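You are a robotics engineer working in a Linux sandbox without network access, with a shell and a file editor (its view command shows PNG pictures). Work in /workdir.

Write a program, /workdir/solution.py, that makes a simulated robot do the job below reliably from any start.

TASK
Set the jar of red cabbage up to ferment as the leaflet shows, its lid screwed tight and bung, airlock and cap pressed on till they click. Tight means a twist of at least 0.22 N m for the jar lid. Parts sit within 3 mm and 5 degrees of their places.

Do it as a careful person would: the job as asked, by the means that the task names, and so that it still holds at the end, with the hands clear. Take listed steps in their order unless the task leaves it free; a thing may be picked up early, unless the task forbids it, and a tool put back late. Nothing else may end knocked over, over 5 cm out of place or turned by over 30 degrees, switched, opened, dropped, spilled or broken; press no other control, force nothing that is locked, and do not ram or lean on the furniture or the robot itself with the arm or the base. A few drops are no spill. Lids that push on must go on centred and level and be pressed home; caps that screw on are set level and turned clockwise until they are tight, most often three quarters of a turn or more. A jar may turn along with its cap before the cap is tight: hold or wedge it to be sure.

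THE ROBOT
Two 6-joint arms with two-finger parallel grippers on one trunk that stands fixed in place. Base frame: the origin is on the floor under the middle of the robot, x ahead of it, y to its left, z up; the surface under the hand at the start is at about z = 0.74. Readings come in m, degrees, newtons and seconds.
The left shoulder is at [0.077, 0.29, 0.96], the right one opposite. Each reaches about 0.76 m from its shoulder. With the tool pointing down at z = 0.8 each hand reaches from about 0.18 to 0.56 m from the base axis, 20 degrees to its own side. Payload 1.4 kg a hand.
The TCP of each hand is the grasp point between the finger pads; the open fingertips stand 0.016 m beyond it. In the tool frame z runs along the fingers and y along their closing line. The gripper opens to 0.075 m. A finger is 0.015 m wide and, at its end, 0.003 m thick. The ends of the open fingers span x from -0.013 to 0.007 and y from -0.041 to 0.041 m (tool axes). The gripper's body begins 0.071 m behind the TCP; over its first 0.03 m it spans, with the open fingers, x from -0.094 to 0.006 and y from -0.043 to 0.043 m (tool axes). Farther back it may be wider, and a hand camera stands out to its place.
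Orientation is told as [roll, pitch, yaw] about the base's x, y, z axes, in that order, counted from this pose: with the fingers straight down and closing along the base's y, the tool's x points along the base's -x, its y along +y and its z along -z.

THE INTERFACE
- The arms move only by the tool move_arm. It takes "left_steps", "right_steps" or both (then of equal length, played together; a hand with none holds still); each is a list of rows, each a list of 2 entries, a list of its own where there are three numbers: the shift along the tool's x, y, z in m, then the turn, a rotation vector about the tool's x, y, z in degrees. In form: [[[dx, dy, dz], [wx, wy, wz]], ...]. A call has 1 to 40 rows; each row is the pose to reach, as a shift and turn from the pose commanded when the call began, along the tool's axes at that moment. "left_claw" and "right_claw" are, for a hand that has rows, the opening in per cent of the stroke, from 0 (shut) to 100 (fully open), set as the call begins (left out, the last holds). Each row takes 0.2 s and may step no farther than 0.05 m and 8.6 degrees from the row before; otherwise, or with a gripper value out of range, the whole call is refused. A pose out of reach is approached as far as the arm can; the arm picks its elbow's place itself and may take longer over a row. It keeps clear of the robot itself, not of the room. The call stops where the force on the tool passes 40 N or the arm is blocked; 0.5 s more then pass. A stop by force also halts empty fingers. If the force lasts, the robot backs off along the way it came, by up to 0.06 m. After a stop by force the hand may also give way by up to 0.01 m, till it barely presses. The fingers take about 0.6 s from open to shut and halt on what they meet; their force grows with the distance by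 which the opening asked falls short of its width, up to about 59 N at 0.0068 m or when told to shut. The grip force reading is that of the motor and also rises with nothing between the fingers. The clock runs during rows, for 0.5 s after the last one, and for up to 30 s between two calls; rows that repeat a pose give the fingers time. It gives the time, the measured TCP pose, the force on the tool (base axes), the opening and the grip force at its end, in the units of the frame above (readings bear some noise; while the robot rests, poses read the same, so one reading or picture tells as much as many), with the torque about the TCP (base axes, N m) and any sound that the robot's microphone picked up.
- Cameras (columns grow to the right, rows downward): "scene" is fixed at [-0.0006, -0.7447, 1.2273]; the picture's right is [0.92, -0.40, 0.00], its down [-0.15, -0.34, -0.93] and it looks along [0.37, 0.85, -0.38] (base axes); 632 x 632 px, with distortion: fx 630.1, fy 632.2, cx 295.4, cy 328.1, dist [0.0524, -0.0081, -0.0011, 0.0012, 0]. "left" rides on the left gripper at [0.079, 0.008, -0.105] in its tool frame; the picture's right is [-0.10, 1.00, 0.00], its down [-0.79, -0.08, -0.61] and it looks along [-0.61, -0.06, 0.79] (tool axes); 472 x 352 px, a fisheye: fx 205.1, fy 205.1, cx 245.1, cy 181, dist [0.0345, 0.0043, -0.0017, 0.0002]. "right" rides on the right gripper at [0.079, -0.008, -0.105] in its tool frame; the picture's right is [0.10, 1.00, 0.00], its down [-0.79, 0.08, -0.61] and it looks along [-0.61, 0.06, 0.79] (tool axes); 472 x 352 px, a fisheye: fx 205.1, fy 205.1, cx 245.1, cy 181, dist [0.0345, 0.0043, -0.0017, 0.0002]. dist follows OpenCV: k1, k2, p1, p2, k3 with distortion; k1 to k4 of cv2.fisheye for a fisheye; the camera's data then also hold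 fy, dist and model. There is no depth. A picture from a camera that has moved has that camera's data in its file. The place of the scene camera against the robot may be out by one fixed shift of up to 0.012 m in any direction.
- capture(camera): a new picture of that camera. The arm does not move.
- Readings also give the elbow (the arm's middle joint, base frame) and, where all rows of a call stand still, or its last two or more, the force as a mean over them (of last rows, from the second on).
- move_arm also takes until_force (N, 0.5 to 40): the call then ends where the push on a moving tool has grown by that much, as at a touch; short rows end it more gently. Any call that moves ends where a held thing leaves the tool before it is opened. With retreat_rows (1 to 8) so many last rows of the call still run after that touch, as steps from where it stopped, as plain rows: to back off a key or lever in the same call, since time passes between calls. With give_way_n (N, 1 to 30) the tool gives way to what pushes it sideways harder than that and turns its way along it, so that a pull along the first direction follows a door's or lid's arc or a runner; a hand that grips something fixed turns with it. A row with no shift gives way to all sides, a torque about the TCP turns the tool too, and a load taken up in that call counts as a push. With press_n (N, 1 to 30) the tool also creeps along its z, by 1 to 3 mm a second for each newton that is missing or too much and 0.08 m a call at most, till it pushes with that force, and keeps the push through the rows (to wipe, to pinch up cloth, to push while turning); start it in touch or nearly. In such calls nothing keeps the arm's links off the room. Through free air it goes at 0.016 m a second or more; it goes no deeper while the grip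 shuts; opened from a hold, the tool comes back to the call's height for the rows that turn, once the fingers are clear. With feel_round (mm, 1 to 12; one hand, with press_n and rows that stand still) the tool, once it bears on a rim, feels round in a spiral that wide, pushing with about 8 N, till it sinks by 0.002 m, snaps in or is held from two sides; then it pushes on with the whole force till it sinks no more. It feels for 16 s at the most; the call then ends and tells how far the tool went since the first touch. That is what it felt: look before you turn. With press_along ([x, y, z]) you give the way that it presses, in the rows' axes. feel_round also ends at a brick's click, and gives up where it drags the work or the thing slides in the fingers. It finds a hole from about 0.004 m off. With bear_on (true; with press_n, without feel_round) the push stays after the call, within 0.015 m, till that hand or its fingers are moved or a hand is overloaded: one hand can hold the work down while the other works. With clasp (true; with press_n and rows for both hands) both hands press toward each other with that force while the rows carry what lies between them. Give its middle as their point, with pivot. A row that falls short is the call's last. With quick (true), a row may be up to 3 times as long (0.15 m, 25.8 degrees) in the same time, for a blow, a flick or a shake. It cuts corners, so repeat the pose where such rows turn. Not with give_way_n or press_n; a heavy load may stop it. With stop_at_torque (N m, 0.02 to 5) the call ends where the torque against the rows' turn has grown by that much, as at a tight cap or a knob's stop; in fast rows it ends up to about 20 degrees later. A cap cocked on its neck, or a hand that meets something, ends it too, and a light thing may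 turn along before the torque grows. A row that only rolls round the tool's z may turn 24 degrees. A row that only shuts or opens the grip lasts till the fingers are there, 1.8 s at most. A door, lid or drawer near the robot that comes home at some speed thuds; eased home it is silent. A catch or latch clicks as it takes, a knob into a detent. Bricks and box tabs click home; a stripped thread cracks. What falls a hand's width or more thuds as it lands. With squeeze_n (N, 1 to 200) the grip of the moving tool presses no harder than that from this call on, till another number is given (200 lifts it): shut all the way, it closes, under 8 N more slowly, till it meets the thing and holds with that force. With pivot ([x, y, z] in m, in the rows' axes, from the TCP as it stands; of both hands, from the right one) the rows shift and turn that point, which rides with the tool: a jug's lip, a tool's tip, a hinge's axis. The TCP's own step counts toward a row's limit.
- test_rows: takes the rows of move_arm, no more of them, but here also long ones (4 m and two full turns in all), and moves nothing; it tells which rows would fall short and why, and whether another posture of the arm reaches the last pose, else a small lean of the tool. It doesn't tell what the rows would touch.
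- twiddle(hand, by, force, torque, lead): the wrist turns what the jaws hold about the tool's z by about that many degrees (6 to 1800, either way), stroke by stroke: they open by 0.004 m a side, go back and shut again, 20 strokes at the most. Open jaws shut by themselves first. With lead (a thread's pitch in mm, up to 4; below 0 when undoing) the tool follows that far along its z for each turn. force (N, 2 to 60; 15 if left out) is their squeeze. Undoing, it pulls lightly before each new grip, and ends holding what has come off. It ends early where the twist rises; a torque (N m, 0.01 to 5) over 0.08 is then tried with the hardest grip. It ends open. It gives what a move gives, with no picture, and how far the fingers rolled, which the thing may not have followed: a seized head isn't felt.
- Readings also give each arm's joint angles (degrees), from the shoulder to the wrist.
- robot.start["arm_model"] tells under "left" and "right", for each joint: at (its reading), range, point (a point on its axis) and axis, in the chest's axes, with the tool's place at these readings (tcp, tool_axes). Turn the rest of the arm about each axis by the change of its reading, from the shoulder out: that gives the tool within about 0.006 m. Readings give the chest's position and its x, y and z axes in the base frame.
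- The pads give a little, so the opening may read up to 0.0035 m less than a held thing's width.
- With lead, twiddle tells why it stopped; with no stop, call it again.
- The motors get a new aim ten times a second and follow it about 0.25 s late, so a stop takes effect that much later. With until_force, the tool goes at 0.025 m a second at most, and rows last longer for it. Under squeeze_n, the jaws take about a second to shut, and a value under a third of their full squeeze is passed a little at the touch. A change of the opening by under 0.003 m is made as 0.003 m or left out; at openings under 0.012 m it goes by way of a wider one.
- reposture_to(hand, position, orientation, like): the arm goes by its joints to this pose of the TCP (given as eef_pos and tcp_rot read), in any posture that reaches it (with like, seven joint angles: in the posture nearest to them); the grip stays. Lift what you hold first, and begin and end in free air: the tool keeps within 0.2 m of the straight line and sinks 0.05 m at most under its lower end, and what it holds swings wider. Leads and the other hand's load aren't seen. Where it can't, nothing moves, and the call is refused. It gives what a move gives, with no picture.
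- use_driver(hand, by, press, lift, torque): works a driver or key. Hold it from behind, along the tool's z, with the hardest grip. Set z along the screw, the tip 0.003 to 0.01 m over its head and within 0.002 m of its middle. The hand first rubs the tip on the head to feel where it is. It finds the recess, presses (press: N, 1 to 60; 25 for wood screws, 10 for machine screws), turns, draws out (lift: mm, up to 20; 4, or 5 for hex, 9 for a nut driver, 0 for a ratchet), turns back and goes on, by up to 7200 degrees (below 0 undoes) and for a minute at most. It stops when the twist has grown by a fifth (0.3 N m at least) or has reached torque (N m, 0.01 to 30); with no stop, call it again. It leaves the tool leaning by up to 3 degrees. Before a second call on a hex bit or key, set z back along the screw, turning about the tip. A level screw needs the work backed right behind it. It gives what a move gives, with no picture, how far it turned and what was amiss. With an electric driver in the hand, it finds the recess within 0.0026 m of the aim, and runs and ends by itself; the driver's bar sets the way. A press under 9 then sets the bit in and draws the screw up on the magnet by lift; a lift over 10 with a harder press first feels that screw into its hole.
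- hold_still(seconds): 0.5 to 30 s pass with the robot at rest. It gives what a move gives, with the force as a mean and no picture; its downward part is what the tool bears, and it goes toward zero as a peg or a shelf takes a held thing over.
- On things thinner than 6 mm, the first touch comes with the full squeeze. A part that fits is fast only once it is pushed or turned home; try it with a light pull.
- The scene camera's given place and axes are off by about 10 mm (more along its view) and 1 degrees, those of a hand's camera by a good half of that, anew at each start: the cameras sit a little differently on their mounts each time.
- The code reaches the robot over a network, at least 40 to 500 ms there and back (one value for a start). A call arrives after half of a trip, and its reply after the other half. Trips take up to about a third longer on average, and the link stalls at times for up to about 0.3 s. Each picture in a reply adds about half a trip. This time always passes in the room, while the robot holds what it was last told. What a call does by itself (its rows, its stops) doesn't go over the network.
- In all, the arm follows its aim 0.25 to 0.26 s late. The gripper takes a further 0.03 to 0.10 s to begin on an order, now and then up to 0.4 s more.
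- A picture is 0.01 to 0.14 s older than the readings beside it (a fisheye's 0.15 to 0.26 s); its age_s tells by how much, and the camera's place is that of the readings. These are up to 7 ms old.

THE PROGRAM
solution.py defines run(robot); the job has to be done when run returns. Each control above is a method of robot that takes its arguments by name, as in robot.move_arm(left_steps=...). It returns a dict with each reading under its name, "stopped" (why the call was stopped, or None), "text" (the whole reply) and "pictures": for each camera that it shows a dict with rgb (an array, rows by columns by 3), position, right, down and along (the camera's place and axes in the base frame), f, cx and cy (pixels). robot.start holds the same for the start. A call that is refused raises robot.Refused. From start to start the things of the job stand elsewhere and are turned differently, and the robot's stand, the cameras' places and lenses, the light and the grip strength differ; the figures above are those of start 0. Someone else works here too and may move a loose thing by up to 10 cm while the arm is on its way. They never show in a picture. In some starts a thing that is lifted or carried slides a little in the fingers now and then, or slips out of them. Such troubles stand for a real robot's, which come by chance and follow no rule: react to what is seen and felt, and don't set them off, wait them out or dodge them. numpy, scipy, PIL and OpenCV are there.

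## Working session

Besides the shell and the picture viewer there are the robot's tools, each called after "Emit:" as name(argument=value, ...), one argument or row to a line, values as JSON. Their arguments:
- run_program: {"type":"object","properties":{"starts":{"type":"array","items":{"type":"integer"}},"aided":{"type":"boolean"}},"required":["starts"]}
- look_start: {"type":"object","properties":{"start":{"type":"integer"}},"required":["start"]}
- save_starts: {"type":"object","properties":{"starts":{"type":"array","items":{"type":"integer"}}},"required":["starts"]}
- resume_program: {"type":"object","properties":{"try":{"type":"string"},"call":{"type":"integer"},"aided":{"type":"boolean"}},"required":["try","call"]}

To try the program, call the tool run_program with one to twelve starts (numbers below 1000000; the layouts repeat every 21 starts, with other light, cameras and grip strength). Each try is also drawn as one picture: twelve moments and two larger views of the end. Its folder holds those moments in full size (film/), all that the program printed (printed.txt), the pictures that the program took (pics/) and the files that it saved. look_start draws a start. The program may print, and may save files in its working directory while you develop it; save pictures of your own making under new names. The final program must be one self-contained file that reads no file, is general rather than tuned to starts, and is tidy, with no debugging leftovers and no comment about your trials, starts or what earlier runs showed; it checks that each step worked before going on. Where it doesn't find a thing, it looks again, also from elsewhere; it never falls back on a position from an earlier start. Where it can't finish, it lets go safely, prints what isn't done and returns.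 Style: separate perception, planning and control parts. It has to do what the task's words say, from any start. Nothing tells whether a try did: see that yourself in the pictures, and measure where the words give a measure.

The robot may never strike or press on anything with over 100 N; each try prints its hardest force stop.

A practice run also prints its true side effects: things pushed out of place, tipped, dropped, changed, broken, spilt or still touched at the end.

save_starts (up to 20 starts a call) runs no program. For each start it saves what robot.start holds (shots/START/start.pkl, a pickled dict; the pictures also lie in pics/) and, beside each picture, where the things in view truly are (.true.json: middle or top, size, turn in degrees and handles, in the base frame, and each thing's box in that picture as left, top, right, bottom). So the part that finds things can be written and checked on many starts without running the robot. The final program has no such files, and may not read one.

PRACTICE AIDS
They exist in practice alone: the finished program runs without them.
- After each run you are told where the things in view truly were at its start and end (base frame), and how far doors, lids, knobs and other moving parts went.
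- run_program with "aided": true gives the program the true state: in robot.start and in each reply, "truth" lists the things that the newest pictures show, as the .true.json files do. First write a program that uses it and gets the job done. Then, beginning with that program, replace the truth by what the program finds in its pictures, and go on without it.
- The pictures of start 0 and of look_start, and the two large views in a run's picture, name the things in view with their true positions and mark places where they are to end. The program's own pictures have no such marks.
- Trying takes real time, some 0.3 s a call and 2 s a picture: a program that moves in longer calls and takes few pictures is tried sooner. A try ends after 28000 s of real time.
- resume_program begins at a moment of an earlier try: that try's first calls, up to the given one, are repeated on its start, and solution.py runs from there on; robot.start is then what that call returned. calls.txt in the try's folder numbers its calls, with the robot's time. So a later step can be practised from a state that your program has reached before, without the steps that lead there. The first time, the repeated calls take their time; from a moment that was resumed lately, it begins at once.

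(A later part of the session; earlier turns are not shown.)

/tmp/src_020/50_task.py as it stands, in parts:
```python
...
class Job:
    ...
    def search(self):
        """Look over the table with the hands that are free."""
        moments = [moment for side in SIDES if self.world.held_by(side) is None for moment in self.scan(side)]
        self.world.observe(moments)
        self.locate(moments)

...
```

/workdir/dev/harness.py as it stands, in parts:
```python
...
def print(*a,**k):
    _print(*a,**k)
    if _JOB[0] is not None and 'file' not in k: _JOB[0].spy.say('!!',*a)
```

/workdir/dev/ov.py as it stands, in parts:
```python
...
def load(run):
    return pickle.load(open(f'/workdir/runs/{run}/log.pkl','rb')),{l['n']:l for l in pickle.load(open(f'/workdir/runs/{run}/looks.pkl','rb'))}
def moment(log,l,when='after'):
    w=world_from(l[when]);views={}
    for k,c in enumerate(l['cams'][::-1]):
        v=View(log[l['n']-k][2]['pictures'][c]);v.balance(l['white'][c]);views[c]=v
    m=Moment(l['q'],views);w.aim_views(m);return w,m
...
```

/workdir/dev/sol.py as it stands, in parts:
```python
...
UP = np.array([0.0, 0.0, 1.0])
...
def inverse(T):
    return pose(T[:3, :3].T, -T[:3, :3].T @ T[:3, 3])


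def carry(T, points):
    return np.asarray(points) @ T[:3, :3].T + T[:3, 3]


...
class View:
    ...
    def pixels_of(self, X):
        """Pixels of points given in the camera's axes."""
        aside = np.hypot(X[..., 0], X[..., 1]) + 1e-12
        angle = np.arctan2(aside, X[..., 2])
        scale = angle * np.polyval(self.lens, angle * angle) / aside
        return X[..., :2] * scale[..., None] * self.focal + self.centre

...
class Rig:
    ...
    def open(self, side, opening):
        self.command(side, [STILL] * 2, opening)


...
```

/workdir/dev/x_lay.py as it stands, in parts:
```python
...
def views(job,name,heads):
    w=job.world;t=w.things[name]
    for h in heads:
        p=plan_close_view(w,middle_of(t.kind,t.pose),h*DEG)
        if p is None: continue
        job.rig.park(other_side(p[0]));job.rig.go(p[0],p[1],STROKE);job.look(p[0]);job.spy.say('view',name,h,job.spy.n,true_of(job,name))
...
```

```bash
cd /workdir; cat > dev/offs.py <<'E'
import sys,glob,re,pickle,os,numpy as np
np.set_printoptions(precision=1,suppress=True,linewidth=200,sign=' ')
def vec(s): return np.array([float(x) for x in s.split()])
rows=[]
for d in sorted(sum((glob.glob(f'/workdir/runs/{p}_*') for p in sys.argv[1:]),[])):
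    if not os.path.exists(d+'/trace.txt'): continue
    L=open(d+'/trace.txt').read().split('\n');held=None;chk=None;side=None
    for l in L:
        m=re.search(r'held float true\[(.*?)\] tilt(\d+) est\[(.*?)\] tilt(\S+)',l)
        if m: held=(vec(m[1]),int(m[2]),vec(m[3]),float(m[4]))
        m=re.search(r'check float true\[(.*?)\] tilt(\d+) est\[(.*?)\]',l)
        if m: chk=(vec(m[1]),int(m[2]),vec(m[3]))
        m=re.search(r'grasp float (\w+)',l)
        if m: side=m[1]
    if not chk: continue
    c=d+'/end.pkl'
    if not os.path.exists(c):
        log=pickle.load(open(d+'/log.pkl','rb'))
        pickle.dump([(n,kw,{k:v for k,v in r.items() if k not in('pictures','text','arm_model')}) for n,kw,r in log],open(c,'wb'))
    log=pickle.load(open(c,'rb'));end=None
    for n,kw,r in log:
        t={x['name']:x for x in r.get('truth',[])}
        if 'airlock float' in t and 'pickling jar' in t: end=(np.array(t['airlock float']['centre'])-t['pickling jar']['centre'])[:2]*1000
    print(d[14:].ljust(14),side[0],'held',held[0],held[1],'est',held[2],held[3],'| landed',chk[0][:2],chk[1],'est',chk[2][:2],'| end',end,'  r %.1f'%np.hypot(*end))
    rows.append(np.r_[held[0][:2],held[2][:2],chk[0][:2],chk[2][:2],end])
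R=np.array(rows);rms=lambda a:np.sqrt((a**2).sum(1).mean())
print('n',len(R),'held',rms(R[:,:2]),'held est',rms(R[:,2:4]),'held err',rms(R[:,2:4]-R[:,:2]),'landed',rms(R[:,4:6]),'fall',rms(R[:,4:6]-R[:,:2]),'check err',rms(R[:,6:8]-R[:,4:6]),'end',rms(R[:,8:]),'later',rms(R[:,8:]-R[:,4:6]))
E
python3 dev/offs.py 034 035 036 041 043
```

```text
034_start43    l held [   1.    0.  242.] 1 est [  1.2  -0.1 243. ] 0.1 | landed [ 3. -1.] 0 est [ 2.  -0.2] | end [ 3. -1.]   r 3.2
034_start44    l held [  1.  -2. 241.] 0 est [  1.7  -1.6 242.5] 0.2 | landed [ 1. -2.] 0 est [ 1.1 -1.1] | end [ 1. -2.]   r 2.2
034_start46    r held [ -1.   0. 241.] 0 est [  0.5  -0.2 241.9] 0.2 | landed [ 0.  0.] 0 est [ 0.5 -0.3] | end [-1.  0.]   r 1.0
034_start47    l held [  0.  -1. 243.] 1 est [  1.3  -1.1 243.6] 0.3 | landed [ 0.  0.] 0 est [ 0.4 -0.5] | end [ 0. -1.]   r 1.0
034_start52    r held [   0.    0.  242.] 0 est [   0.5    0.5  243.8] 0.3 | landed [ 0.  0.] 0 est [ 0.1  0.3] | end [-1.  0.]   r 1.0
034_start54    r held [   1.    1.  243.] 1 est [   1.     0.6  244.3] 0.2 | landed [ 0.  0.] 0 est [ 0.3  0.4] | end [ 0.  0.]   r 0.0
034_start58    l held [  0.  -1. 241.] 1 est [  1.2  -0.6 242. ] 0.4 | landed [ 0.  0.] 0 est [ 1.3 -0.2] | end [-1.  0.]   r 1.0
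034_start60    l held [   1.    0.  242.] 1 est [  1.6  -0.2 242.8] 0.1 | landed [ 1.  0.] 0 est [ 1.5 -0.5] | end [ 1.  0.]   r 1.0
034_start61    l held [  0.  -1. 242.] 0 est [  1.4  -0.8 242. ] 0.2 | landed [ 0. -1.] 0 est [ 1.2 -0.6] | end [ 1. -1.]   r 1.4
035_start64    l held [   0.    0.  241.] 1 est [  1.7  -0.5 241.6] 0.2 | landed [ 0.  0.] 0 est [ 1.1  0.1] | end [ 1.  0.]   r 1.0
035_start65    l held [  0.  -1. 240.] 1 est [  0.8  -0.8 241. ] 0.3 | landed [ 0. -1.] 0 est [ 0.7 -0.7] | end [ 1. -2.]   r 2.2
035_start67    r held [   1.    1.  239.] 0 est [   1.2    0.9  241.1] 0.3 | landed [ 0.  1.] 0 est [ 0.4  0.5] | end [ 0.  2.]   r 2.0
035_start68    l held [   0.    1.  239.] 2 est [   0.7    0.7  239.7] 0.3 | landed [-1.  1.] 0 est [-0.   1.1] | end [-1.  1.]   r 1.4
035_start69    r held [   0.    0.  242.] 1 est [   0.2    0.   241.8] 0.5 | landed [-2. -1.] 0 est [-1.1 -1. ] | end [-2. -1.]   r 2.2
035_start73    r held [   1.    1.  241.] 1 est [   0.7    0.7  242.9] 0.1 | landed [ 1.  1.] 0 est [ 1.3  1.2] | end [ 1.  2.]   r 2.2
035_start75    l held [  1.  -1. 243.] 5 est [  2.   -0.2 243.4] 0.1 | landed [-1.  1.] 0 est [ 0.1  0.7] | end [-1.  0.]   r 1.0
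035_start76    r held [ -2.  -2. 241.] 4 est [ -0.7  -2.7 241. ] 0.1 | landed [-1. -3.] 0 est [-0.1 -0.1] | end [-1. -3.]   r 3.2
035_start78    l held [   0.    0.  240.] 0 est [  0.8  -0.2 239.7] 0.2 | landed [ 1.  0.] 0 est [ 0.5 -0.2] | end [ 1.  0.]   r 1.0
035_start80    l held [   0.    0.  241.] 1 est [   0.7    0.5  241.3] 0.3 | landed [ 0.  0.] 0 est [ 1.   0.4] | end [ 0.  0.]   r 0.0
035_start82    l held [  1.  -1. 242.] 2 est [  1.6  -1.  242.5] 0.5 | landed [ 0. -1.] 0 est [ 0.6 -0.5] | end [ 0. -1.]   r 1.0
036_start101   l held [ -1.   0. 239.] 0 est [  0.1  -0.5 239.3] 0.1 | landed [-1.  0.] 0 est [ 0.1 -0.6] | end [-1.  0.]   r 1.0
036_start104   r held [   0.    0.  241.] 1 est [  0.9  -0.3 241.9] 0.1 | landed [ 2.  1.] 0 est [ 2.1  0.1] | end [ 2.  1.]   r 2.2
036_start84    l held [ -1.   0. 240.] 0 est [  0.2  -0.3 241.3] 0.5 | landed [-1.  0.] 0 est [ 0.1 -0.2] | end [-1.  0.]   r 1.0
036_start85    l held [ -1.   0. 239.] 1 est [  0.1  -0.3 241.1] 0.1 | landed [-1.  0.] 0 est [ 0.1 -0. ] | end [-1.  0.]   r 1.0
036_start86    l held [ -1.  -1. 241.] 1 est [ -0.2  -1.  242.2] 0.2 | landed [-1. -1.] 0 est [-0.6 -1.1] | end [-1. -1.]   r 1.4
036_start87    l held [ -1.   0. 237.] 0 est [  0.7  -0.4 238.2] 0.7 | landed [-1.  0.] 0 est [-0.  -0.6] | end [-1.  0.]   r 1.0
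036_start89    l held [ -1.   0. 240.] 1 est [  0.7  -0.3 241.2] 0.2 | landed [-2.  1.] 0 est [ 0.4 -0.1] | end [ 0.  1.]   r 1.0
036_start90    r held [   0.    0.  239.] 0 est [   0.9    0.4  240. ] 0.2 | landed [ 0.  1.] 0 est [ 0.8  1.3] | end [ 0.  1.]   r 1.0
036_start94    r held [   0.    0.  239.] 1 est [  0.4  -0.1 241.6] 0.2 | landed [-1.  1.] 0 est [-0.2  1.1] | end [-1.  1.]   r 1.4
036_start96    l held [ -1.   0. 242.] 3 est [   0.3    0.   243. ] 0.2 | landed [-2.  1.] 0 est [-0.5  0.6] | end [-2.  1.]   r 2.2
036_start97    l held [   0.    1.  247.] 1 est [   0.4    0.9  236.7] 0.0 | landed [-1.  0.] 0 est [-0.4  0.3] | end [-1.  0.]   r 1.0
036_start99    l held [ -1.   1. 240.] 1 est [   0.     0.7  240.9] 0.2 | landed [ 1.  1.] 0 est [ 1.5  1.3] | end [ 1.  1.]   r 1.4
041_start364   l held [   0.    0.  241.] 0 est [   0.8    0.2  242.2] 0.1 | landed [ 1.  0.] 0 est [ 1.2 -0.1] | end [ 1.  0.]   r 1.0
041_start474   l held [   0.    0.  242.] 2 est [   1.4    0.4  243.4] 0.4 | landed [ 0.  1.] 0 est [ 0.4  0.7] | end [-1.  1.]   r 1.4
041_start496   l held [  0.  -1. 252.] 1 est [  0.4  -0.7 240.3] 0.1 | landed [-1.  0.] 0 est [ 0.3  0.6] | end [-1.  0.]   r 1.0
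041_start518   l held [  0.  -1. 240.] 1 est [  0.3  -0.2 241. ] 0.6 | landed [ 0. -1.] 0 est [-0.7 -0.2] | end [ 0. -1.]   r 1.0
041_start540   l held [   0.    1.  241.] 0 est [   0.5    0.4  241.3] 0.5 | landed [ 0.  0.] 0 est [-0.2 -0.3] | end [ 0.  0.]   r 0.0
041_start562   l held [  0.  -1. 240.] 1 est [  1.4  -0.8 241. ] 0.2 | landed [ 0. -1.] 0 est [ 0.9 -0.5] | end [ 0. -1.]   r 1.0
041_start584   l held [  0.  -1. 241.] 0 est [  1.1  -0.3 241.5] 0.5 | landed [ 0. -1.] 0 est [ 1.2 -0. ] | end [ 0. -1.]   r 1.0
041_start606   l held [ -1.  -1. 241.] 0 est [  0.3  -0.3 241.3] 0.2 | landed [ 0. -1.] 0 est [ 1.4 -0.2] | end [ 1. -1.]   r 1.4
041_start628   l held [   1.    0.  244.] 2 est [  1.3  -0.  244. ] 0.2 | landed [ 1.  0.] 0 est [ 0.5  0.3] | end [ 1.  0.]   r 1.0
041_start650   r held [   1.    1.  234.] 0 est [  1.1  -0.1 234.8] 0.0 | landed [ 1.  1.] 0 est [ 0.8  0.1] | end [ 1.  1.]   r 1.4
041_start673   l held [   0.    1.  243.] 1 est [   0.8    0.3  244.6] 0.4 | landed [ 0.  0.] 0 est [ 0.9  0.3] | end [ 0.  0.]   r 0.0
041_start698   l held [   0.    0.  240.] 0 est [  0.9  -0.4 240.9] 0.5 | landed [ 0.  0.] 0 est [ 0.  -0.5] | end [ 0.  0.]   r 0.0
043_start808   r held [   1.    0.  236.] 1 est [  1.2  -0.3 237.3] 0.3 | landed [ 1. -1.] 0 est [ 0.8 -0.5] | end [ 1. -1.]   r 1.4
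043_start852   l held [  0.  -1. 242.] 1 est [  1.6  -0.8 242.7] 0.1 | landed [ 0. -1.] 0 est [ 0.6  0.2] | end [ 0. -1.]   r 1.0
043_start918   l held [   0.    0.  239.] 1 est [ -0.5  -0.2 240.1] 0.2 | landed [ 0. -1.] 0 est [-0.1  0. ] | end [ 0.  0.]   r 0.0
n 47 held 1.0817637292669073 held est 1.2069832271569882 held err 1.054574634425875 landed 1.3288933165640162 fall 1.0915536458196307 check err 1.1032833011303993 end 1.421716074237287 later 0.6188527477552764
```

```bash
cd /workdir; for r in 034_start43 035_start76 035_start69 036_start104; do grep -n "check float" -B3 runs/$r/trace.txt | grep -o "#[0-9]* capture.*" | tr '\n' ' '; grep "check float" runs/$r/trace.txt | cut -c60-260; done; python3 - <<'E'
import sys,re;sys.path.insert(0,'/workdir/dev')
from ov import *
ims=[]
for r in ('034_start43','035_start76','035_start69','036_start104'):
    L=open(f'/workdir/runs/{r}/trace.txt').read().split('\n');i=[k for k,l in enumerate(L) if 'check float' in l][-1]
    n=int(re.match(r'#(\d+)',L[i-2])[1]);log,looks=load(r);w,m=moment(log,looks[n]);col=[]
    for c,v in m.views.items():
        T=inverse(v.pose)@w.things['airlock'].pose;p=v.pixels_of(carry(T,[UP*0.055]))[0].astype(int)
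        im=np.pad(v.rgb[...,::-1],((60,60),(60,60),(0,0)))[p[1]+10:p[1]+110,p[0]+20:p[0]+100];col.append(cv2.resize(im,None,fx=4,fy=4,interpolation=cv2.INTER_CUBIC))
    ims.append(np.vstack(col))
cv2.imwrite('/workdir/pics/m.png',np.hstack(ims))
E
```

```text
#480 capture left #481 capture right 16.1] tilt0.6 err[-1.   0.8  0.1] [('sunk float', np.int64(103), np.int64(84)), ('sunk float', np.int64(73), np.int64(50))]
#566 capture left #567 capture right 15.8] tilt0.0 err[ 0.9  2.9 -0.2] [('sunk float', np.int64(56), np.int64(10)), ('sunk float', np.int64(50), np.int64(0))]
#650 capture left #651 capture right 16.5] tilt0.9 err[ 0.9 -0.   0.5] [('sunk float', np.int64(55), np.int64(46)), ('sunk float', np.int64(105), np.int64(59))]
#412 capture left #413 capture right 17.5] tilt0.4 err[ 0.1 -0.9  1.5] [('sunk float', np.int64(74), np.int64(52)), ('sunk float', np.int64(86), np.int64(32))]
```

View /workdir/pics/m.png

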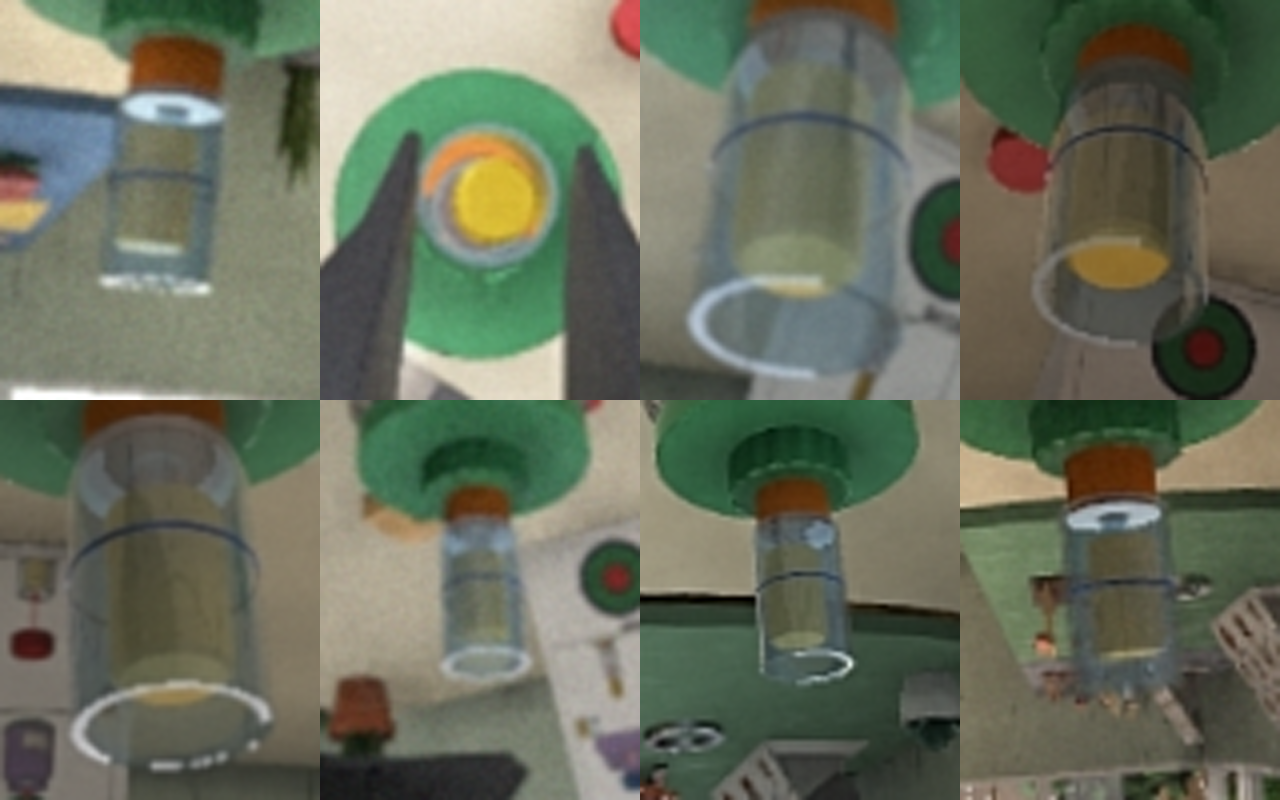

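```bash
cd /workdir; python3 - <<'E'
import glob,json,cv2,numpy as np,os
for run,J in (('042_start808',(0.531,-0.019)),('038_start320',None)):
    fs=sorted(glob.glob(f'runs/{run}/pics/*.png'),key=lambda f:int(os.path.basename(f).split('_')[0]))
    ims=[]
    for f in fs[-34:-10]:
        im=cv2.imread(f);im=cv2.resize(im,None,fx=0.5,fy=0.5,interpolation=cv2.INTER_AREA);cv2.putText(im,os.path.basename(f)[:-4],(4,14),0,0.5,(0,255,255),1);ims.append(im)
    cv2.imwrite(f'pics/m{run[:3]}.png',np.vstack([np.hstack(ims[i:i+6]) for i in range(0,24,6)]))
E
```

```text
(no output)
```

View /workdir/pics/m042.png

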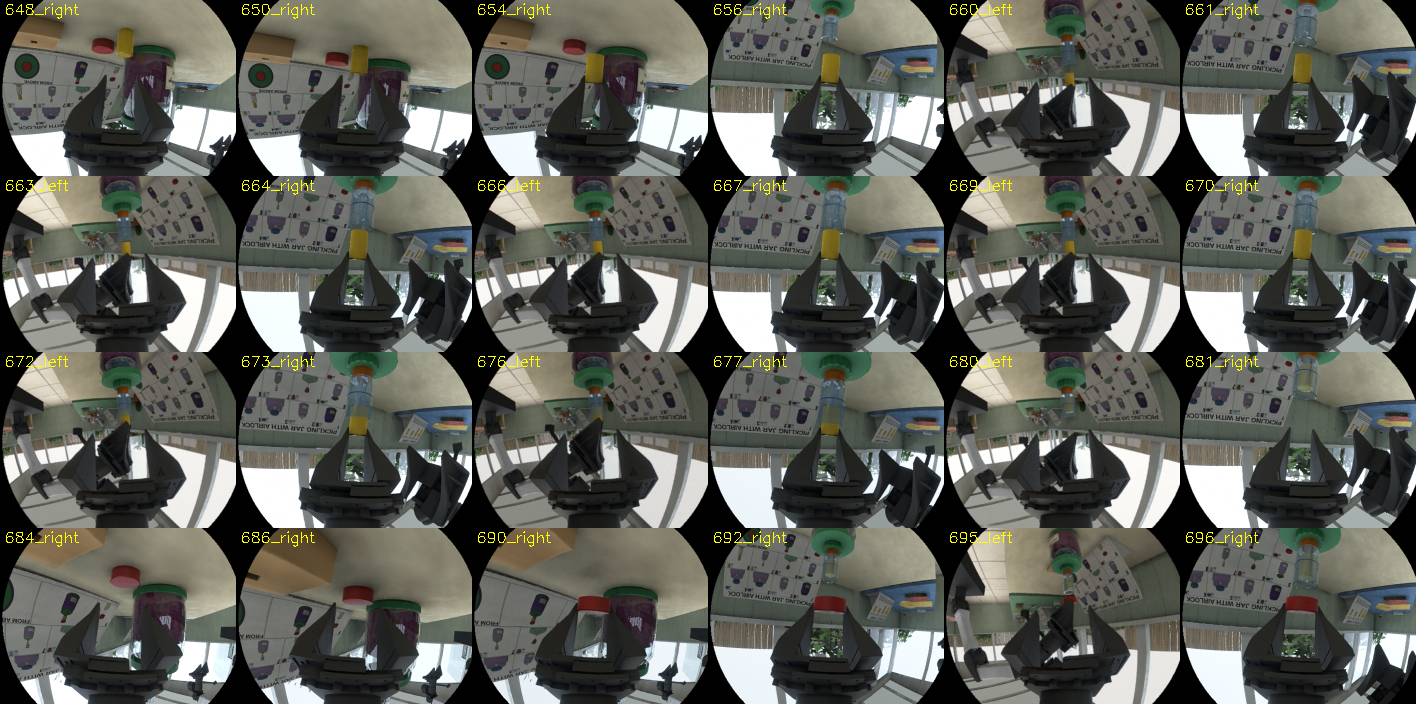

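```bash
cd /workdir; python3 - <<'E'
import cv2,numpy as np
def c(n,x,y,h=50,w=36):
    im=cv2.imread(f'runs/042_start808/pics/{n}.png');im=np.pad(im,((60,60),(60,60),(0,0)))[y+60-h:y+60+h,x+60-w:x+60+w]
    im=np.clip(im.astype(float)*1.6,0,255).astype(np.uint8);im=cv2.resize(im,None,fx=4.5,fy=4.5,interpolation=cv2.INTER_CUBIC);cv2.putText(im,n,(4,14),0,0.5,(0,255,255),1);return im
cv2.imwrite('pics/m.png',np.vstack([np.hstack([c('669_left',250,90),c('672_left',250,105),c('676_left',250,105),c('680_left',248,100)]),np.hstack([c('670_right',243,110),c('673_right',243,120),c('677_right',243,120),c('681_right',243,60)])]))
E
```

```text
(no output)
```

View /workdir/pics/m.png

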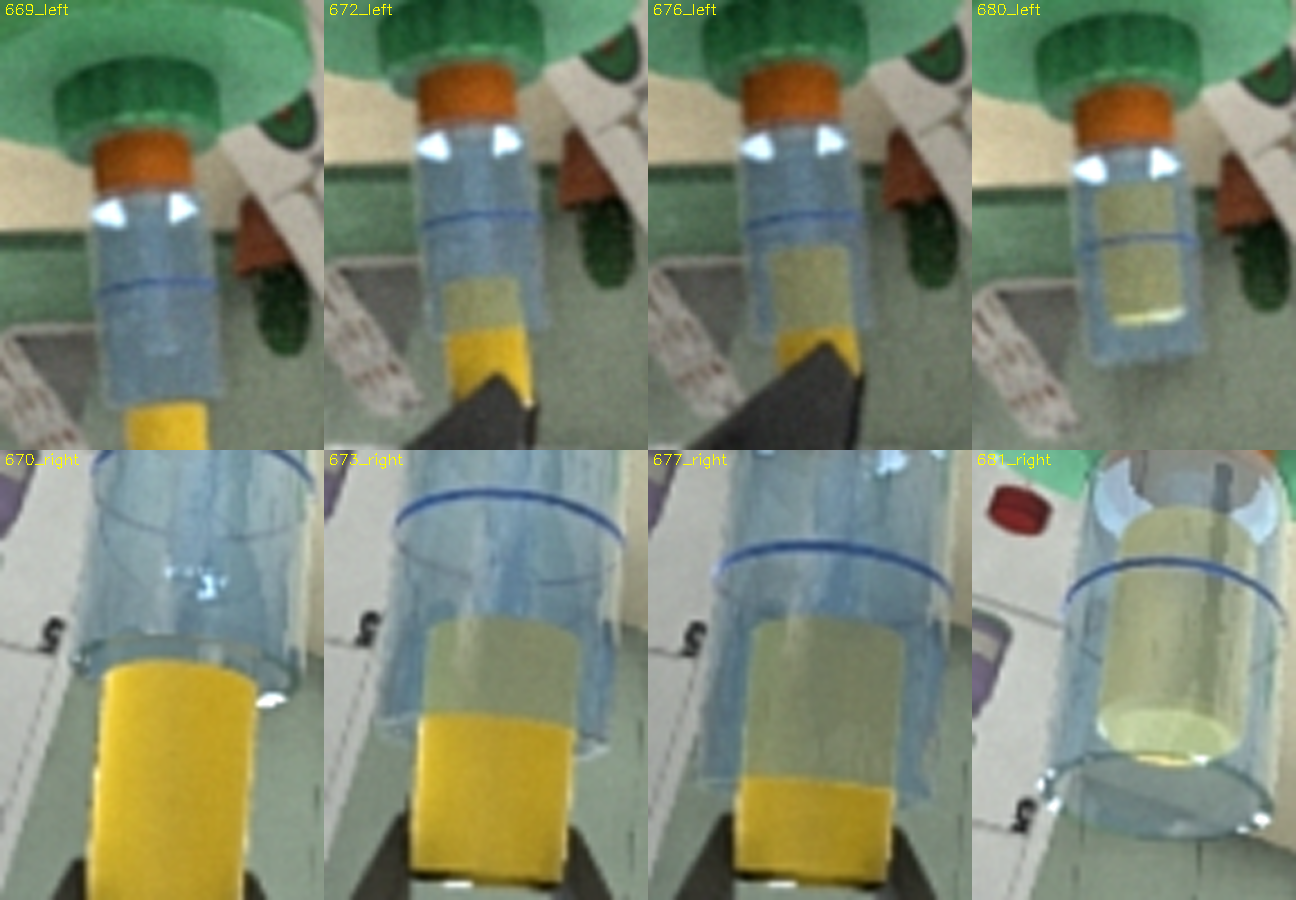

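```bash
cd /workdir; cat > dev/offw.py <<'E'
import sys,glob,re,pickle,os,numpy as np
np.set_printoptions(precision=0,suppress=True,linewidth=200,sign=' ',formatter={'float':lambda x:'%3.0f'%x})
def vec(s): return np.array([float(x) for x in s.split()])
rows=[]
for d in sorted(sum((glob.glob(f'/workdir/runs/{p}_*') for p in sys.argv[1:]),[])):
    if not os.path.exists(d+'/trace.txt'): continue
    L=open(d+'/trace.txt').read().split('\n');held={};cp={}
    for l in L:
        m=re.search(r'held (grid|weight \d) true\[(.*?)\] tilt(\d+) est\[(.*?)\] tilt(\S+)',l)
        if m: held[m[1]]=(vec(m[2]),vec(m[4]))
        m=re.match(r'== checkpoint (\w+) (\d+)',l)
        if m: cp[m[1]]=int(m[2])
    if 'lid' not in cp: continue
    c=d+'/end.pkl'
    if not os.path.exists(c):
        log=pickle.load(open(d+'/log.pkl','rb'))
        pickle.dump([(n,kw,{k:v for k,v in r.items() if k not in('pictures','text','arm_model')}) for n,kw,r in log],open(c,'wb'))
    log=pickle.load(open(c,'rb'))
    def at(n):
        out={}
        for _,kw,r in log[:n+1]:
            T=r.get('truth',[]);J=[x for x in T if x['name']=='pickling jar']
            for x in T if J else []:
                o=(np.array(x['centre'])-J[0]['centre'])*1000
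                if np.hypot(*o[:2])<8 and x['name'] in('pressing grid','pickle weight'): out['g' if 'grid' in x['name'] else 'w1' if o[2]<45 else 'w2']=o[:2]
        return out
    a,b,c2,e=at(cp['grid']),at(cp['weight1']),at(cp['weight2']),at(len(log))
    try: print(d[14:].ljust(13),'g',a['g'],'| w1 held',held['weight 1'][0],'g',b['g'],'w1',b['w1'],'| w2 held',held['weight 2'][0],'g',c2['g'],'w1',c2['w1'],'w2',c2['w2'],'| end',e['g'],e['w1'],e['w2'],'%.1f'%max(np.hypot(*v) for v in e.values()))
    except KeyError: continue
    rows.append([a['g'],held['weight 1'][0][:2],b['g'],b['w1'],held['weight 2'][0][:2],c2['g'],c2['w1'],c2['w2'],e['g'],e['w1'],e['w2']])
R=np.array(rows);print(len(R),' '.join('%s %.2f'%(n,v) for n,v in zip('g w1held g w1 w2held g w1 w2 eg ew1 ew2'.split(),np.sqrt((R**2).sum(2).mean(0)))))
E
python3 dev/offw.py 035 036 041 043
```

```text
035_start64   g [  2   0] | w1 held [  2   1 123] g [  2   1] w1 [  1   0] | w2 held [  1   0 138] g [  1   0] w1 [  0   0] w2 [  0   0] | end [  1   0] [  1  -1] [  1  -1] 1.4
035_start65   g [  0   0] | w1 held [  1   0 131] g [ -2   3] w1 [ -3   3] | w2 held [  3   1 136] g [  2   2] w1 [  1   2] w2 [  3   1] | end [  2   1] [  2   1] [  3   0] 3.0
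035_start67   g [  2  -1] | w1 held [  1   0 125] g [  2   0] w1 [  3   0] | w2 held [  0   0 129] g [  0   1] w1 [  1   1] w2 [  0   0] | end [  0   1] [  1   1] [  0   1] 1.4
035_start68   g [  0  -1] | w1 held [  1  -1 127] g [  1  -2] w1 [  2  -3] | w2 held [  1   1 134] g [  0   0] w1 [  1   0] w2 [  1   0] | end [  1   1] [  0   0] [  1   1] 1.4
035_start69   g [  0   0] | w1 held [ -1   0 126] g [ -1   0] w1 [ -1   1] | w2 held [ -1   0 131] g [ -1   0] w1 [ -1   1] w2 [ -1   0] | end [ -1   1] [ -1   1] [ -1   0] 1.4
035_start73   g [  2   0] | w1 held [  1   0 129] g [  2   0] w1 [  1   0] | w2 held [  1   0 128] g [  1   0] w1 [  1   1] w2 [  1   0] | end [  2   0] [  2   1] [  2   0] 2.2
035_start75   g [  1   0] | w1 held [  1   0 126] g [  1   0] w1 [  1   0] | w2 held [  0  -1 130] g [  1   0] w1 [  1   0] w2 [  0  -1] | end [  1   0] [  1   0] [  0  -1] 1.0
035_start76   g [  1   0] | w1 held [  0   0 127] g [  1   0] w1 [  0  -1] | w2 held [  1   0 135] g [  1   0] w1 [  0  -1] w2 [  1   0] | end [  1  -1] [  1  -2] [  2  -1] 2.2
035_start78   g [  0   0] | w1 held [  1   0 124] g [ -1   1] w1 [ -1   1] | w2 held [  1   0 130] g [  0   0] w1 [  0   0] w2 [  1   0] | end [  1   0] [  0   1] [  1   0] 1.0
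035_start80   g [  1   0] | w1 held [  1   1 132] g [ -3   3] w1 [ -4   3] | w2 held [  2  -1 135] g [  2   0] w1 [  1   0] w2 [  3   0] | end [  2   0] [  1   0] [  2   0] 2.0
035_start82   g [  1   0] | w1 held [  1   0 124] g [ -2   0] w1 [ -2   0] | w2 held [  1   0 131] g [  0   0] w1 [ -1  -1] w2 [  0   0] | end [  0   0] [  0   0] [  1   0] 1.0
036_start101  g [  0   0] | w1 held [ -1  -1 138] g [ -3   0] w1 [ -3   1] | w2 held [  0   0 133] g [ -1   0] w1 [ -2   1] w2 [  0   0] | end [ -2   1] [ -2   2] [ -1   1] 2.8
036_start104  g [  0   0] | w1 held [  0   0 125] g [  0   0] w1 [  0   1] | w2 held [  0   1 137] g [  0   0] w1 [  0   1] w2 [  1   1] | end [ -1   0] [ -1   1] [  0   1] 1.4
036_start84   g [  0  -1] | w1 held [ -1   0 126] g [ -1   0] w1 [ -2   0] | w2 held [  0   0 132] g [ -1   0] w1 [ -2   1] w2 [  0   1] | end [ -2   0] [ -2   1] [ -2   1] 2.2
036_start85   g [  0   0] | w1 held [  1   1 132] g [  0   1] w1 [ -1   1] | w2 held [  1  -1 139] g [  0   0] w1 [ -1   1] w2 [  0  -1] | end [  0   0] [ -1   0] [  0  -1] 1.0
036_start86   g [  0   1] | w1 held [ -1   0 134] g [ -1   1] w1 [ -1   0] | w2 held [  0   0 132] g [  0   1] w1 [  0   0] w2 [  0   0] | end [  0   0] [  0   0] [  1   0] 1.0
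036_start87   g [  1   0] | w1 held [  1   1 133] g [  1   1] w1 [  2   1] | w2 held [  0   0 131] g [  1   1] w1 [  2   0] w2 [  0   0] | end [  1   2] [  1   1] [  1   2] 2.2
036_start89   g [  0   0] | w1 held [  0   0 132] g [  0   0] w1 [ -1   0] | w2 held [  1   0 132] g [  0   0] w1 [ -1   0] w2 [  1   0] | end [  0   1] [ -1   0] [ -1   1] 1.4
036_start90   g [  0   0] | w1 held [ -2   0 133] g [ -2   0] w1 [ -1   0] | w2 held [  0   0 136] g [ -1   0] w1 [  0   0] w2 [ -1   0] | end [ -1   0] [ -1   0] [ -1   0] 1.0
036_start94   g [  0   0] | w1 held [ -1  -1 128] g [ -4   0] w1 [ -5   0] | w2 held [  1   0 138] g [  1   0] w1 [  0   0] w2 [  1   1] | end [  0  -1] [ -1   0] [  1   0] 1.0
036_start96   g [  0   0] | w1 held [ -1  -1 130] g [  0   0] w1 [ -1  -1] | w2 held [  0  -1 131] g [  0   0] w1 [ -1  -1] w2 [  0  -1] | end [  0   0] [ -1   0] [  1   0] 1.0
036_start97   g [  1   1] | w1 held [ -1   1 127] g [  0   1] w1 [  1   2] | w2 held [  0   1 138] g [  0   1] w1 [  1   2] w2 [  0   0] | end [  0   1] [  1   2] [  0   1] 2.2
036_start99   g [  0   0] | w1 held [  0   0 123] g [  0   0] w1 [ -1   0] | w2 held [  0   0 129] g [  0   0] w1 [ -1   0] w2 [  1   0] | end [ -1   0] [ -2   0] [  0   0] 2.0
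041_start364  g [  0   0] | w1 held [  0   0 125] g [  0   0] w1 [ -1   0] | w2 held [  0   1 128] g [  0   0] w1 [ -1   0] w2 [  0   1] | end [ -1   0] [ -1   0] [  0   1] 1.0
041_start474  g [  0  -1] | w1 held [ -1  -1 126] g [  0  -1] w1 [  0   0] | w2 held [  0  -1 130] g [  0  -1] w1 [  0   0] w2 [  0  -1] | end [  0   0] [  1   0] [  1  -1] 1.4
041_start496  g [  1   1] | w1 held [  0   0 131] g [  0   1] w1 [  0   0] | w2 held [  0   1 136] g [  0   1] w1 [  0   1] w2 [  0   1] | end [  0   1] [  0   1] [  0   1] 1.0
041_start518  g [  0   0] | w1 held [  0   0 133] g [  0   0] w1 [ -1   1] | w2 held [  1   0 129] g [  0   0] w1 [  0   1] w2 [  1   0] | end [  1  -1] [  0  -1] [  1  -2] 2.2
041_start540  g [  0   0] | w1 held [ -1   0 121] g [ -1   0] w1 [ -2   0] | w2 held [  0   0 131] g [ -1   0] w1 [ -1   1] w2 [  1   0] | end [  0   1] [  0   1] [  1   0] 1.0
041_start562  g [  0   0] | w1 held [  0  -1 139] g [  0   0] w1 [  0   0] | w2 held [ -1  -1 134] g [  0   0] w1 [ -1   0] w2 [ -1   0] | end [  0   0] [  0   0] [ -1   0] 1.0
041_start584  g [  1   0] | w1 held [  0   1 134] g [  1   1] w1 [  1   1] | w2 held [ -1   0 136] g [ -1   0] w1 [  0   0] w2 [ -1   0] | end [ -1   0] [ -1   1] [ -2   0] 2.0
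041_start606  g [  0   0] | w1 held [ -1   1 121] g [ -1   0] w1 [ -1   1] | w2 held [  0  -1 129] g [ -1   0] w1 [ -1   1] w2 [  0   0] | end [  0   0] [ -1   0] [  1  -1] 1.4
041_start628  g [  0   0] | w1 held [ -1  -1 125] g [ -1   0] w1 [ -1  -1] | w2 held [  0   0 129] g [  0   0] w1 [  0  -1] w2 [  0   0] | end [  0   0] [  0  -1] [  1   0] 1.0
041_start650  g [  1   0] | w1 held [  1  -1 136] g [  1   0] w1 [ -1   0] | w2 held [  1   1 128] g [  1   0] w1 [  0   0] w2 [  1   1] | end [  0   0] [ -1   0] [  1   1] 1.4
041_start673  g [  1  -1] | w1 held [  0   0 125] g [  0   0] w1 [  1   1] | w2 held [  1  -1 134] g [  0   0] w1 [  1   1] w2 [  1  -1] | end [  0   0] [  0   0] [  0  -1] 1.0
041_start698  g [  0   1] | w1 held [  0   1 132] g [  0   1] w1 [  1   0] | w2 held [  0   0 134] g [  0   1] w1 [  1   0] w2 [  0   0] | end [  0   1] [  0   1] [  0   1] 1.0
043_start808  g [  0   1] | w1 held [  0  -1 133] g [ -1   0] w1 [ -1  -1] | w2 held [  0   1 136] g [ -1   0] w1 [ -1   0] w2 [  0   0] | end [  0   0] [ -1   0] [  0   0] 1.0
043_start852  g [  0   0] | w1 held [  0  -1 125] g [  0   0] w1 [  0  -1] | w2 held [  0   0 129] g [  0   0] w1 [  0  -1] w2 [  0   0] | end [  0   0] [  0  -1] [  0   1] 1.0
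043_start918  g [  0   0] | w1 held [  0   0 122] g [ -1   0] w1 [ -2   0] | w2 held [  0   0 129] g [ -1   0] w1 [ -2   0] w2 [  0   0] | end [  0   0] [ -1   0] [  0   0] 1.0
38 g 0.92 w1held 1.12 g 1.66 w1 2.05 w2held 1.08 g 0.96 w1 1.27 w2 1.10 eg 1.15 ew1 1.35 ew2 1.40
```

```bash
cd /workdir; cat > /tmp/ts.py <<'E'
import sys,re,pickle,numpy as np
for run in sys.argv[1:]:
    d='/workdir/runs/'+run;log=pickle.load(open(d+'/end.pkl','rb'));marks={};n=0
    for l in open(d+'/trace.txt'):
        m=re.match(r'#(\d+)',l)
        if m: n=int(m[1])
        if l.startswith('-- ') : marks[n+1]=l[3:].strip()
    s=[k for k,v in marks.items() if v.startswith('grasp lid')][0];last=None;out=[];cur=''
    for i in range(s,len(log)):
        cur=marks.get(i,cur);T=log[i][2].get('truth',[]);J=[x for x in T if x['name']=='pickling jar']
        if not J: continue
        o={('g' if 'grid' in x['name'] else 'w1' if x['centre'][2]<.86 else 'w2'):np.round((np.array(x['centre'])-J[0]['centre'])[:2]*1000).astype(int) for x in T if x['name'] in('pressing grid','pickle weight')}
        if len(o)<3: continue
        key=(tuple(np.round(np.array(J[0]['centre'][:2])*1000).astype(int).tolist()),J[0]['tilt'],tuple(np.round(sum(o.values())/3,1).tolist()))
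        if key!=last: out.append('%d %s %s t%d %s'%(i,cur[:9],*key))
        last=key
    print(run,len(out));print('  '+'\n  '.join(out[:26]))
E
python3 /tmp/ts.py 036_start101 036_start87 041_start518; grep -n "screw_lid" -A42 runs/041_start518/trace.txt | grep -v seen | cut -c1-170
```

```text
036_start101 15
  155 grasp lid (460, 193) t0 (-1.0, 0.3)
  178 enter lid (460, 193) t0 (-1.7, 0.7)
  190 screw_lid (460, 193) t0 (-1.7, 0.3)
  191 screw_lid (459, 193) t0 (-0.7, 0.7)
  192 screw_lid (459, 193) t0 (-0.7, 0.3)
  194 screw_lid (459, 193) t0 (-0.7, 0.7)
  195 screw_lid (459, 193) t0 (-1.0, 0.3)
  197 screw_lid (459, 193) t0 (-1.0, 0.7)
  199 screw_lid (460, 193) t0 (-1.7, 0.7)
  200 screw_lid (459, 193) t0 (-1.0, 0.7)
  206 screw_lid (459, 193) t0 (-0.7, 0.7)
  210 screw_lid (459, 193) t0 (-0.7, 1.0)
  221 screw_lid (460, 193) t0 (-1.7, 1.0)
  222 screw_lid (459, 193) t0 (-1.0, 1.0)
  239 screw_lid (460, 193) t0 (-1.7, 1.3)
036_start87 17
  154 grasp lid (618, 75) t0 (1.0, 0.3)
  181 enter lid (618, 75) t0 (0.0, 1.0)
  194 enter lid (619, 77) t0 (0.3, 1.3)
  300 screw_lid (619, 77) t0 (0.0, 1.3)
  301 screw_lid (619, 77) t0 (0.3, 1.3)
  302 screw_lid (618, 76) t0 (1.0, 2.0)
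  303 screw_lid (618, 76) t0 (1.0, 2.3)
  310 screw_lid (617, 78) t0 (0.7, 1.3)
  311 screw_lid (616, 78) t0 (0.7, 1.3)
  312 screw_lid (616, 77) t0 (1.0, 1.3)
  313 screw_lid (615, 77) t0 (1.7, 1.7)
  358 press_hom (615, 77) t0 (1.3, 1.7)
  359 press_hom (615, 77) t0 (1.7, 1.7)
  392 enter air (615, 77) t0 (1.3, 1.7)
  394 enter air (615, 77) t0 (1.0, 1.7)
  413 press_hom (615, 77) t0 (1.0, 1.3)
  414 press_hom (615, 77) t0 (1.0, 1.7)
041_start518 19
  150 grasp lid (607, 202) t0 (0.3, 0.3)
  171 enter lid (607, 202) t0 (0.0, -0.7)
  249 screw_lid (606, 202) t0 (1.0, -0.7)
  251 screw_lid (607, 202) t0 (0.0, -0.7)
  286 screw_lid (606, 202) t0 (0.3, -0.7)
  292 screw_lid (606, 202) t0 (0.7, -0.7)
  293 screw_lid (607, 203) t0 (0.3, -0.7)
  295 screw_lid (606, 203) t0 (1.3, -0.7)
  348 press_hom (606, 203) t0 (1.0, -0.7)
  383 press_hom (606, 203) t0 (0.7, -1.0)
  385 press_hom (606, 203) t0 (0.3, -1.3)
  387 press_hom (606, 203) t0 (0.7, -1.0)
  389 press_hom (606, 203) t0 (0.3, -1.3)
  390 press_hom (606, 203) t0 (0.7, -1.0)
  391 press_hom (606, 203) t0 (0.3, -1.3)
  393 press_hom (606, 203) t0 (0.7, -1.0)
  397 press_hom (606, 203) t0 (0.7, -1.3)
  398 press_hom (606, 203) t0 (0.7, -1.0)
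  399 press_hom (606, 203) t0 (0.7, -1.3)
271:-- screw_lid
272-#176 t294 move r n28 d[ 284.   -17.2 -547. ]  -> p[ 224.7 -498.9 1055.7] F[ 0.3 -0.8  0.8] M[0.02, -0.03, 0.03] w75.1 g0  
273-#177 t297 move l n12 d[ 2.1 -0.7  6.2] {'left_claw': 82.67} -> p[610.  201.5 945.7] F[-1.6  0.9 -0.3] M[0.0, -0.02, -0.02] w62.3 g0  
274-#178 capture left
276-#179 t299 move l n4 d[16.2  0.7 14.6]  -> p[607.  202.7 921.9] F[ 2.9 -1.2  0.3] M[-0.02, 0.04, -0.01] w62.3 g0  
277-#180 capture left
279-#181 t301 move l n3 d[ 4.4 -0.4  5.2]  -> p[607.8 202.2 915.5] F[ 1.2 -0.4  0.2] M[0.02, -0.02, -0.03] w62.3 g0  
280-#182 t303 move l n3 d[0. 0. 0.] {'squeeze_n': 40, 'left_claw': 0.0} -> p[607.7 203.3 916.2] F[-0.9  0.6 -0.1] M[-0.06, 0.0, -0.01] w44.8 g36  
281-#183 t305 move l n6 d[11.   4.8  2.7]  -> p[607.3 204.  913.4] F[ 0.6 -0.4  4.7] M[-0.1, -0.09, 0.1] w44.8 g36  
282-#184 t307 move l n6 d[2.2 1.7 1. ]  -> p[606.8 202.9 912. ] F[-0.7  0.   5.6] M[-0.21, -0.09, 0.06] w44.8 g36  
283-#185 t309 move l n6 d[1.  1.2 0.3]  -> p[606.6 203.9 911.6] F[ 1.4 -0.1  4.1] M[-0.12, 0.0, 0.07] w44.8 g35  
284-#186 t311 move l n6 d[-0.4  1.1 -0.3]  -> p[606.4 204.3 911.5] F[-1.1 -0.1  2.7] M[-0.09, 0.06, 0.04] w44.8 g36  
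285-#187 t313 move l n6 d[-1.7  1.4 -0.9]  -> p[606.5 205.7 912.2] F[-1.9  0.2  2.9] M[-0.06, 0.05, 0.1] w44.8 g36  
286-#188 t315 move l n6 d[-2.6  2.  -1.5]  -> p[606.6 205.7 913.7] F[-1.  -0.4  2.7] M[-0.06, 0.13, 0.03] w44.8 g36  
287-#189 t316 move l n3 d[-8.   1.7 -1.4]  -> p[606.7 205.3 915.1] F[-1.6 -0.4  0.1] M[0.03, 0.01, 0.01] w44.8 g36  
288-#190 t318 move l n2 d[0. 0. 0.] {'left_claw': 82.67} -> p[606.8 205.5 915. ] F[-1.4 -0.2 -0.6] M[0.03, -0.02, 0.0] w61.7 g0  
289-#191 t319 move l n3 d[-6.4  0.3 -5.9]  -> p[607.  204.8 922.7] F[-1.3  0.1 -0.5] M[-0.02, 0.03, 0.04] w61.7 g0  
290-#192 t323 move l n18 d[-1.7 -1.3  2. ]  -> p[607.6 202.4 923.7] F[-2.   0.8 -0.4] M[0.03, -0.01, -0.01] w61.7 g0  
291-#193 capture left
293-#194 t325 move l n3 d[6.6 0.  6.8]  -> p[607.3 203.7 914. ] F[ 0.3 -0.3  0.7] M[-0.04, 0.01, -0.02] w61.7 g0  
294-#195 t328 move l n3 d[0. 0. 0.] {'squeeze_n': 40, 'left_claw': 0.0} -> p[607.5 203.2 913.5] F[-1.6  0.3  0.3] M[-0.04, -0.09, 0.0] w44.8 g34  
295-#196 t329 move l n6 d[11.3  4.2  2.7]  -> p[606.8 204.8 910.9] F[ 0.7 -0.9  3.7] M[0.16, 0.0, 0.05] w44.8 g34  
296-#197 t331 move l n6 d[2.2 1.7 1. ]  -> p[606.2 204.2 909.6] F[ 1.4 -0.6  4.3] M[0.02, -0.02, 0.03] w44.8 g34  
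297-#198 t333 move l n6 d[1.  1.2 0.3]  -> p[605.9 204.6 908.8] F[-1.  -0.1  3.6] M[-0.01, -0.06, 0.08] w44.8 g34  
298-#199 t335 move l n6 d[-0.4  1.1 -0.3]  -> p[606.  205.4 909.1] F[-2.8  0.2  2.8] M[0.03, -0.1, 0.04] w44.8 g34  
299-#200 t337 move l n6 d[-1.7  1.4 -0.9]  -> p[606.  205.7 909.9] F[-4.1  0.7  3.5] M[0.07, -0.21, 0.05] w44.8 g34  
300-#201 t339 move l n6 d[-2.6  2.  -1.5]  -> p[606.  206.  911.5] F[0.3 0.3 5.1] M[0.05, 0.15, 0.04] w44.8 g34  
301-#202 t341 move l n3 d[-8.   1.7 -1.4]  -> p[606.2 206.  912.2] F[-0.9  0.5  1.5] M[0.06, -0.11, 0.02] w44.8 g34  
302-#203 t342 move l n2 d[0. 0. 0.] {'left_claw': 82.67} -> p[607.1 205.4 912.3] F[-0.4  0.   0.3] M[0.02, -0.05, -0.05] w61.7 g0  
303-#204 t343 move l n3 d[-6.3  0.5 -5. ]  -> p[608.6 205.1 920.5] F[-3.5  0.  -0.4] M[0.02, -0.01, 0.02] w61.7 g0  
304-#205 t348 move l n18 d[-1.4 -2.1  1.1]  -> p[606.8 201.9 920. ] F[-2.4  0.8 -0.3] M[0.02, -0.02, 0.0] w61.7 g0  
305-#206 capture left
307-#207 t350 move l n3 d[ 5.1 -0.2  5.7]  -> p[606.3 200.9 911.3] F[-1.4  0.5  0.1] M[0.0, -0.03, 0.0] w61.7 g0  
308-#208 t351 move l n3 d[-1.1  0.4  0. ]  -> p[607.3 202.  912.4] F[-1.1  0.3 -0.2] M[-0.02, 0.01, 0.0] w61.7 g0  
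309-#209 t353 move l n3 d[0. 0. 0.] {'squeeze_n': 40, 'left_claw': 0.0} -> p[606.8 202.7 911.8] F[-0.6  0.3  0.2] M[-0.04, -0.07, -0.05] w44.8 g37  
310-#210 t355 move l n6 d[10.7  4.9  2.8]  -> p[605.8 204.5 909.3] F[ 0.7 -0.6  3.4] M[-0.12, -0.12, 0.06] w44.8 g38  
311-#211 t357 move l n6 d[2.2 1.7 1. ]  -> p[605.6 204.5 907.6] F[ 0.2 -0.4  2.2] M[-0.01, -0.18, 0.07] w44.8 g38  
312-#212 t359 move l n6 d[1.  1.2 0.3]  -> p[605.4 205.8 907.4] F[-0.5 -0.6  1.8] M[0.16, -0.14, 0.07] w44.8 g38  
313-#213 t361 move l n6 d[-0.4  1.1 -0.3]  -> p[605.2 206.2 907.6] F[-0.5 -0.5  1.5] M[0.01, -0.15, 0.05] w44.8 g38  
```

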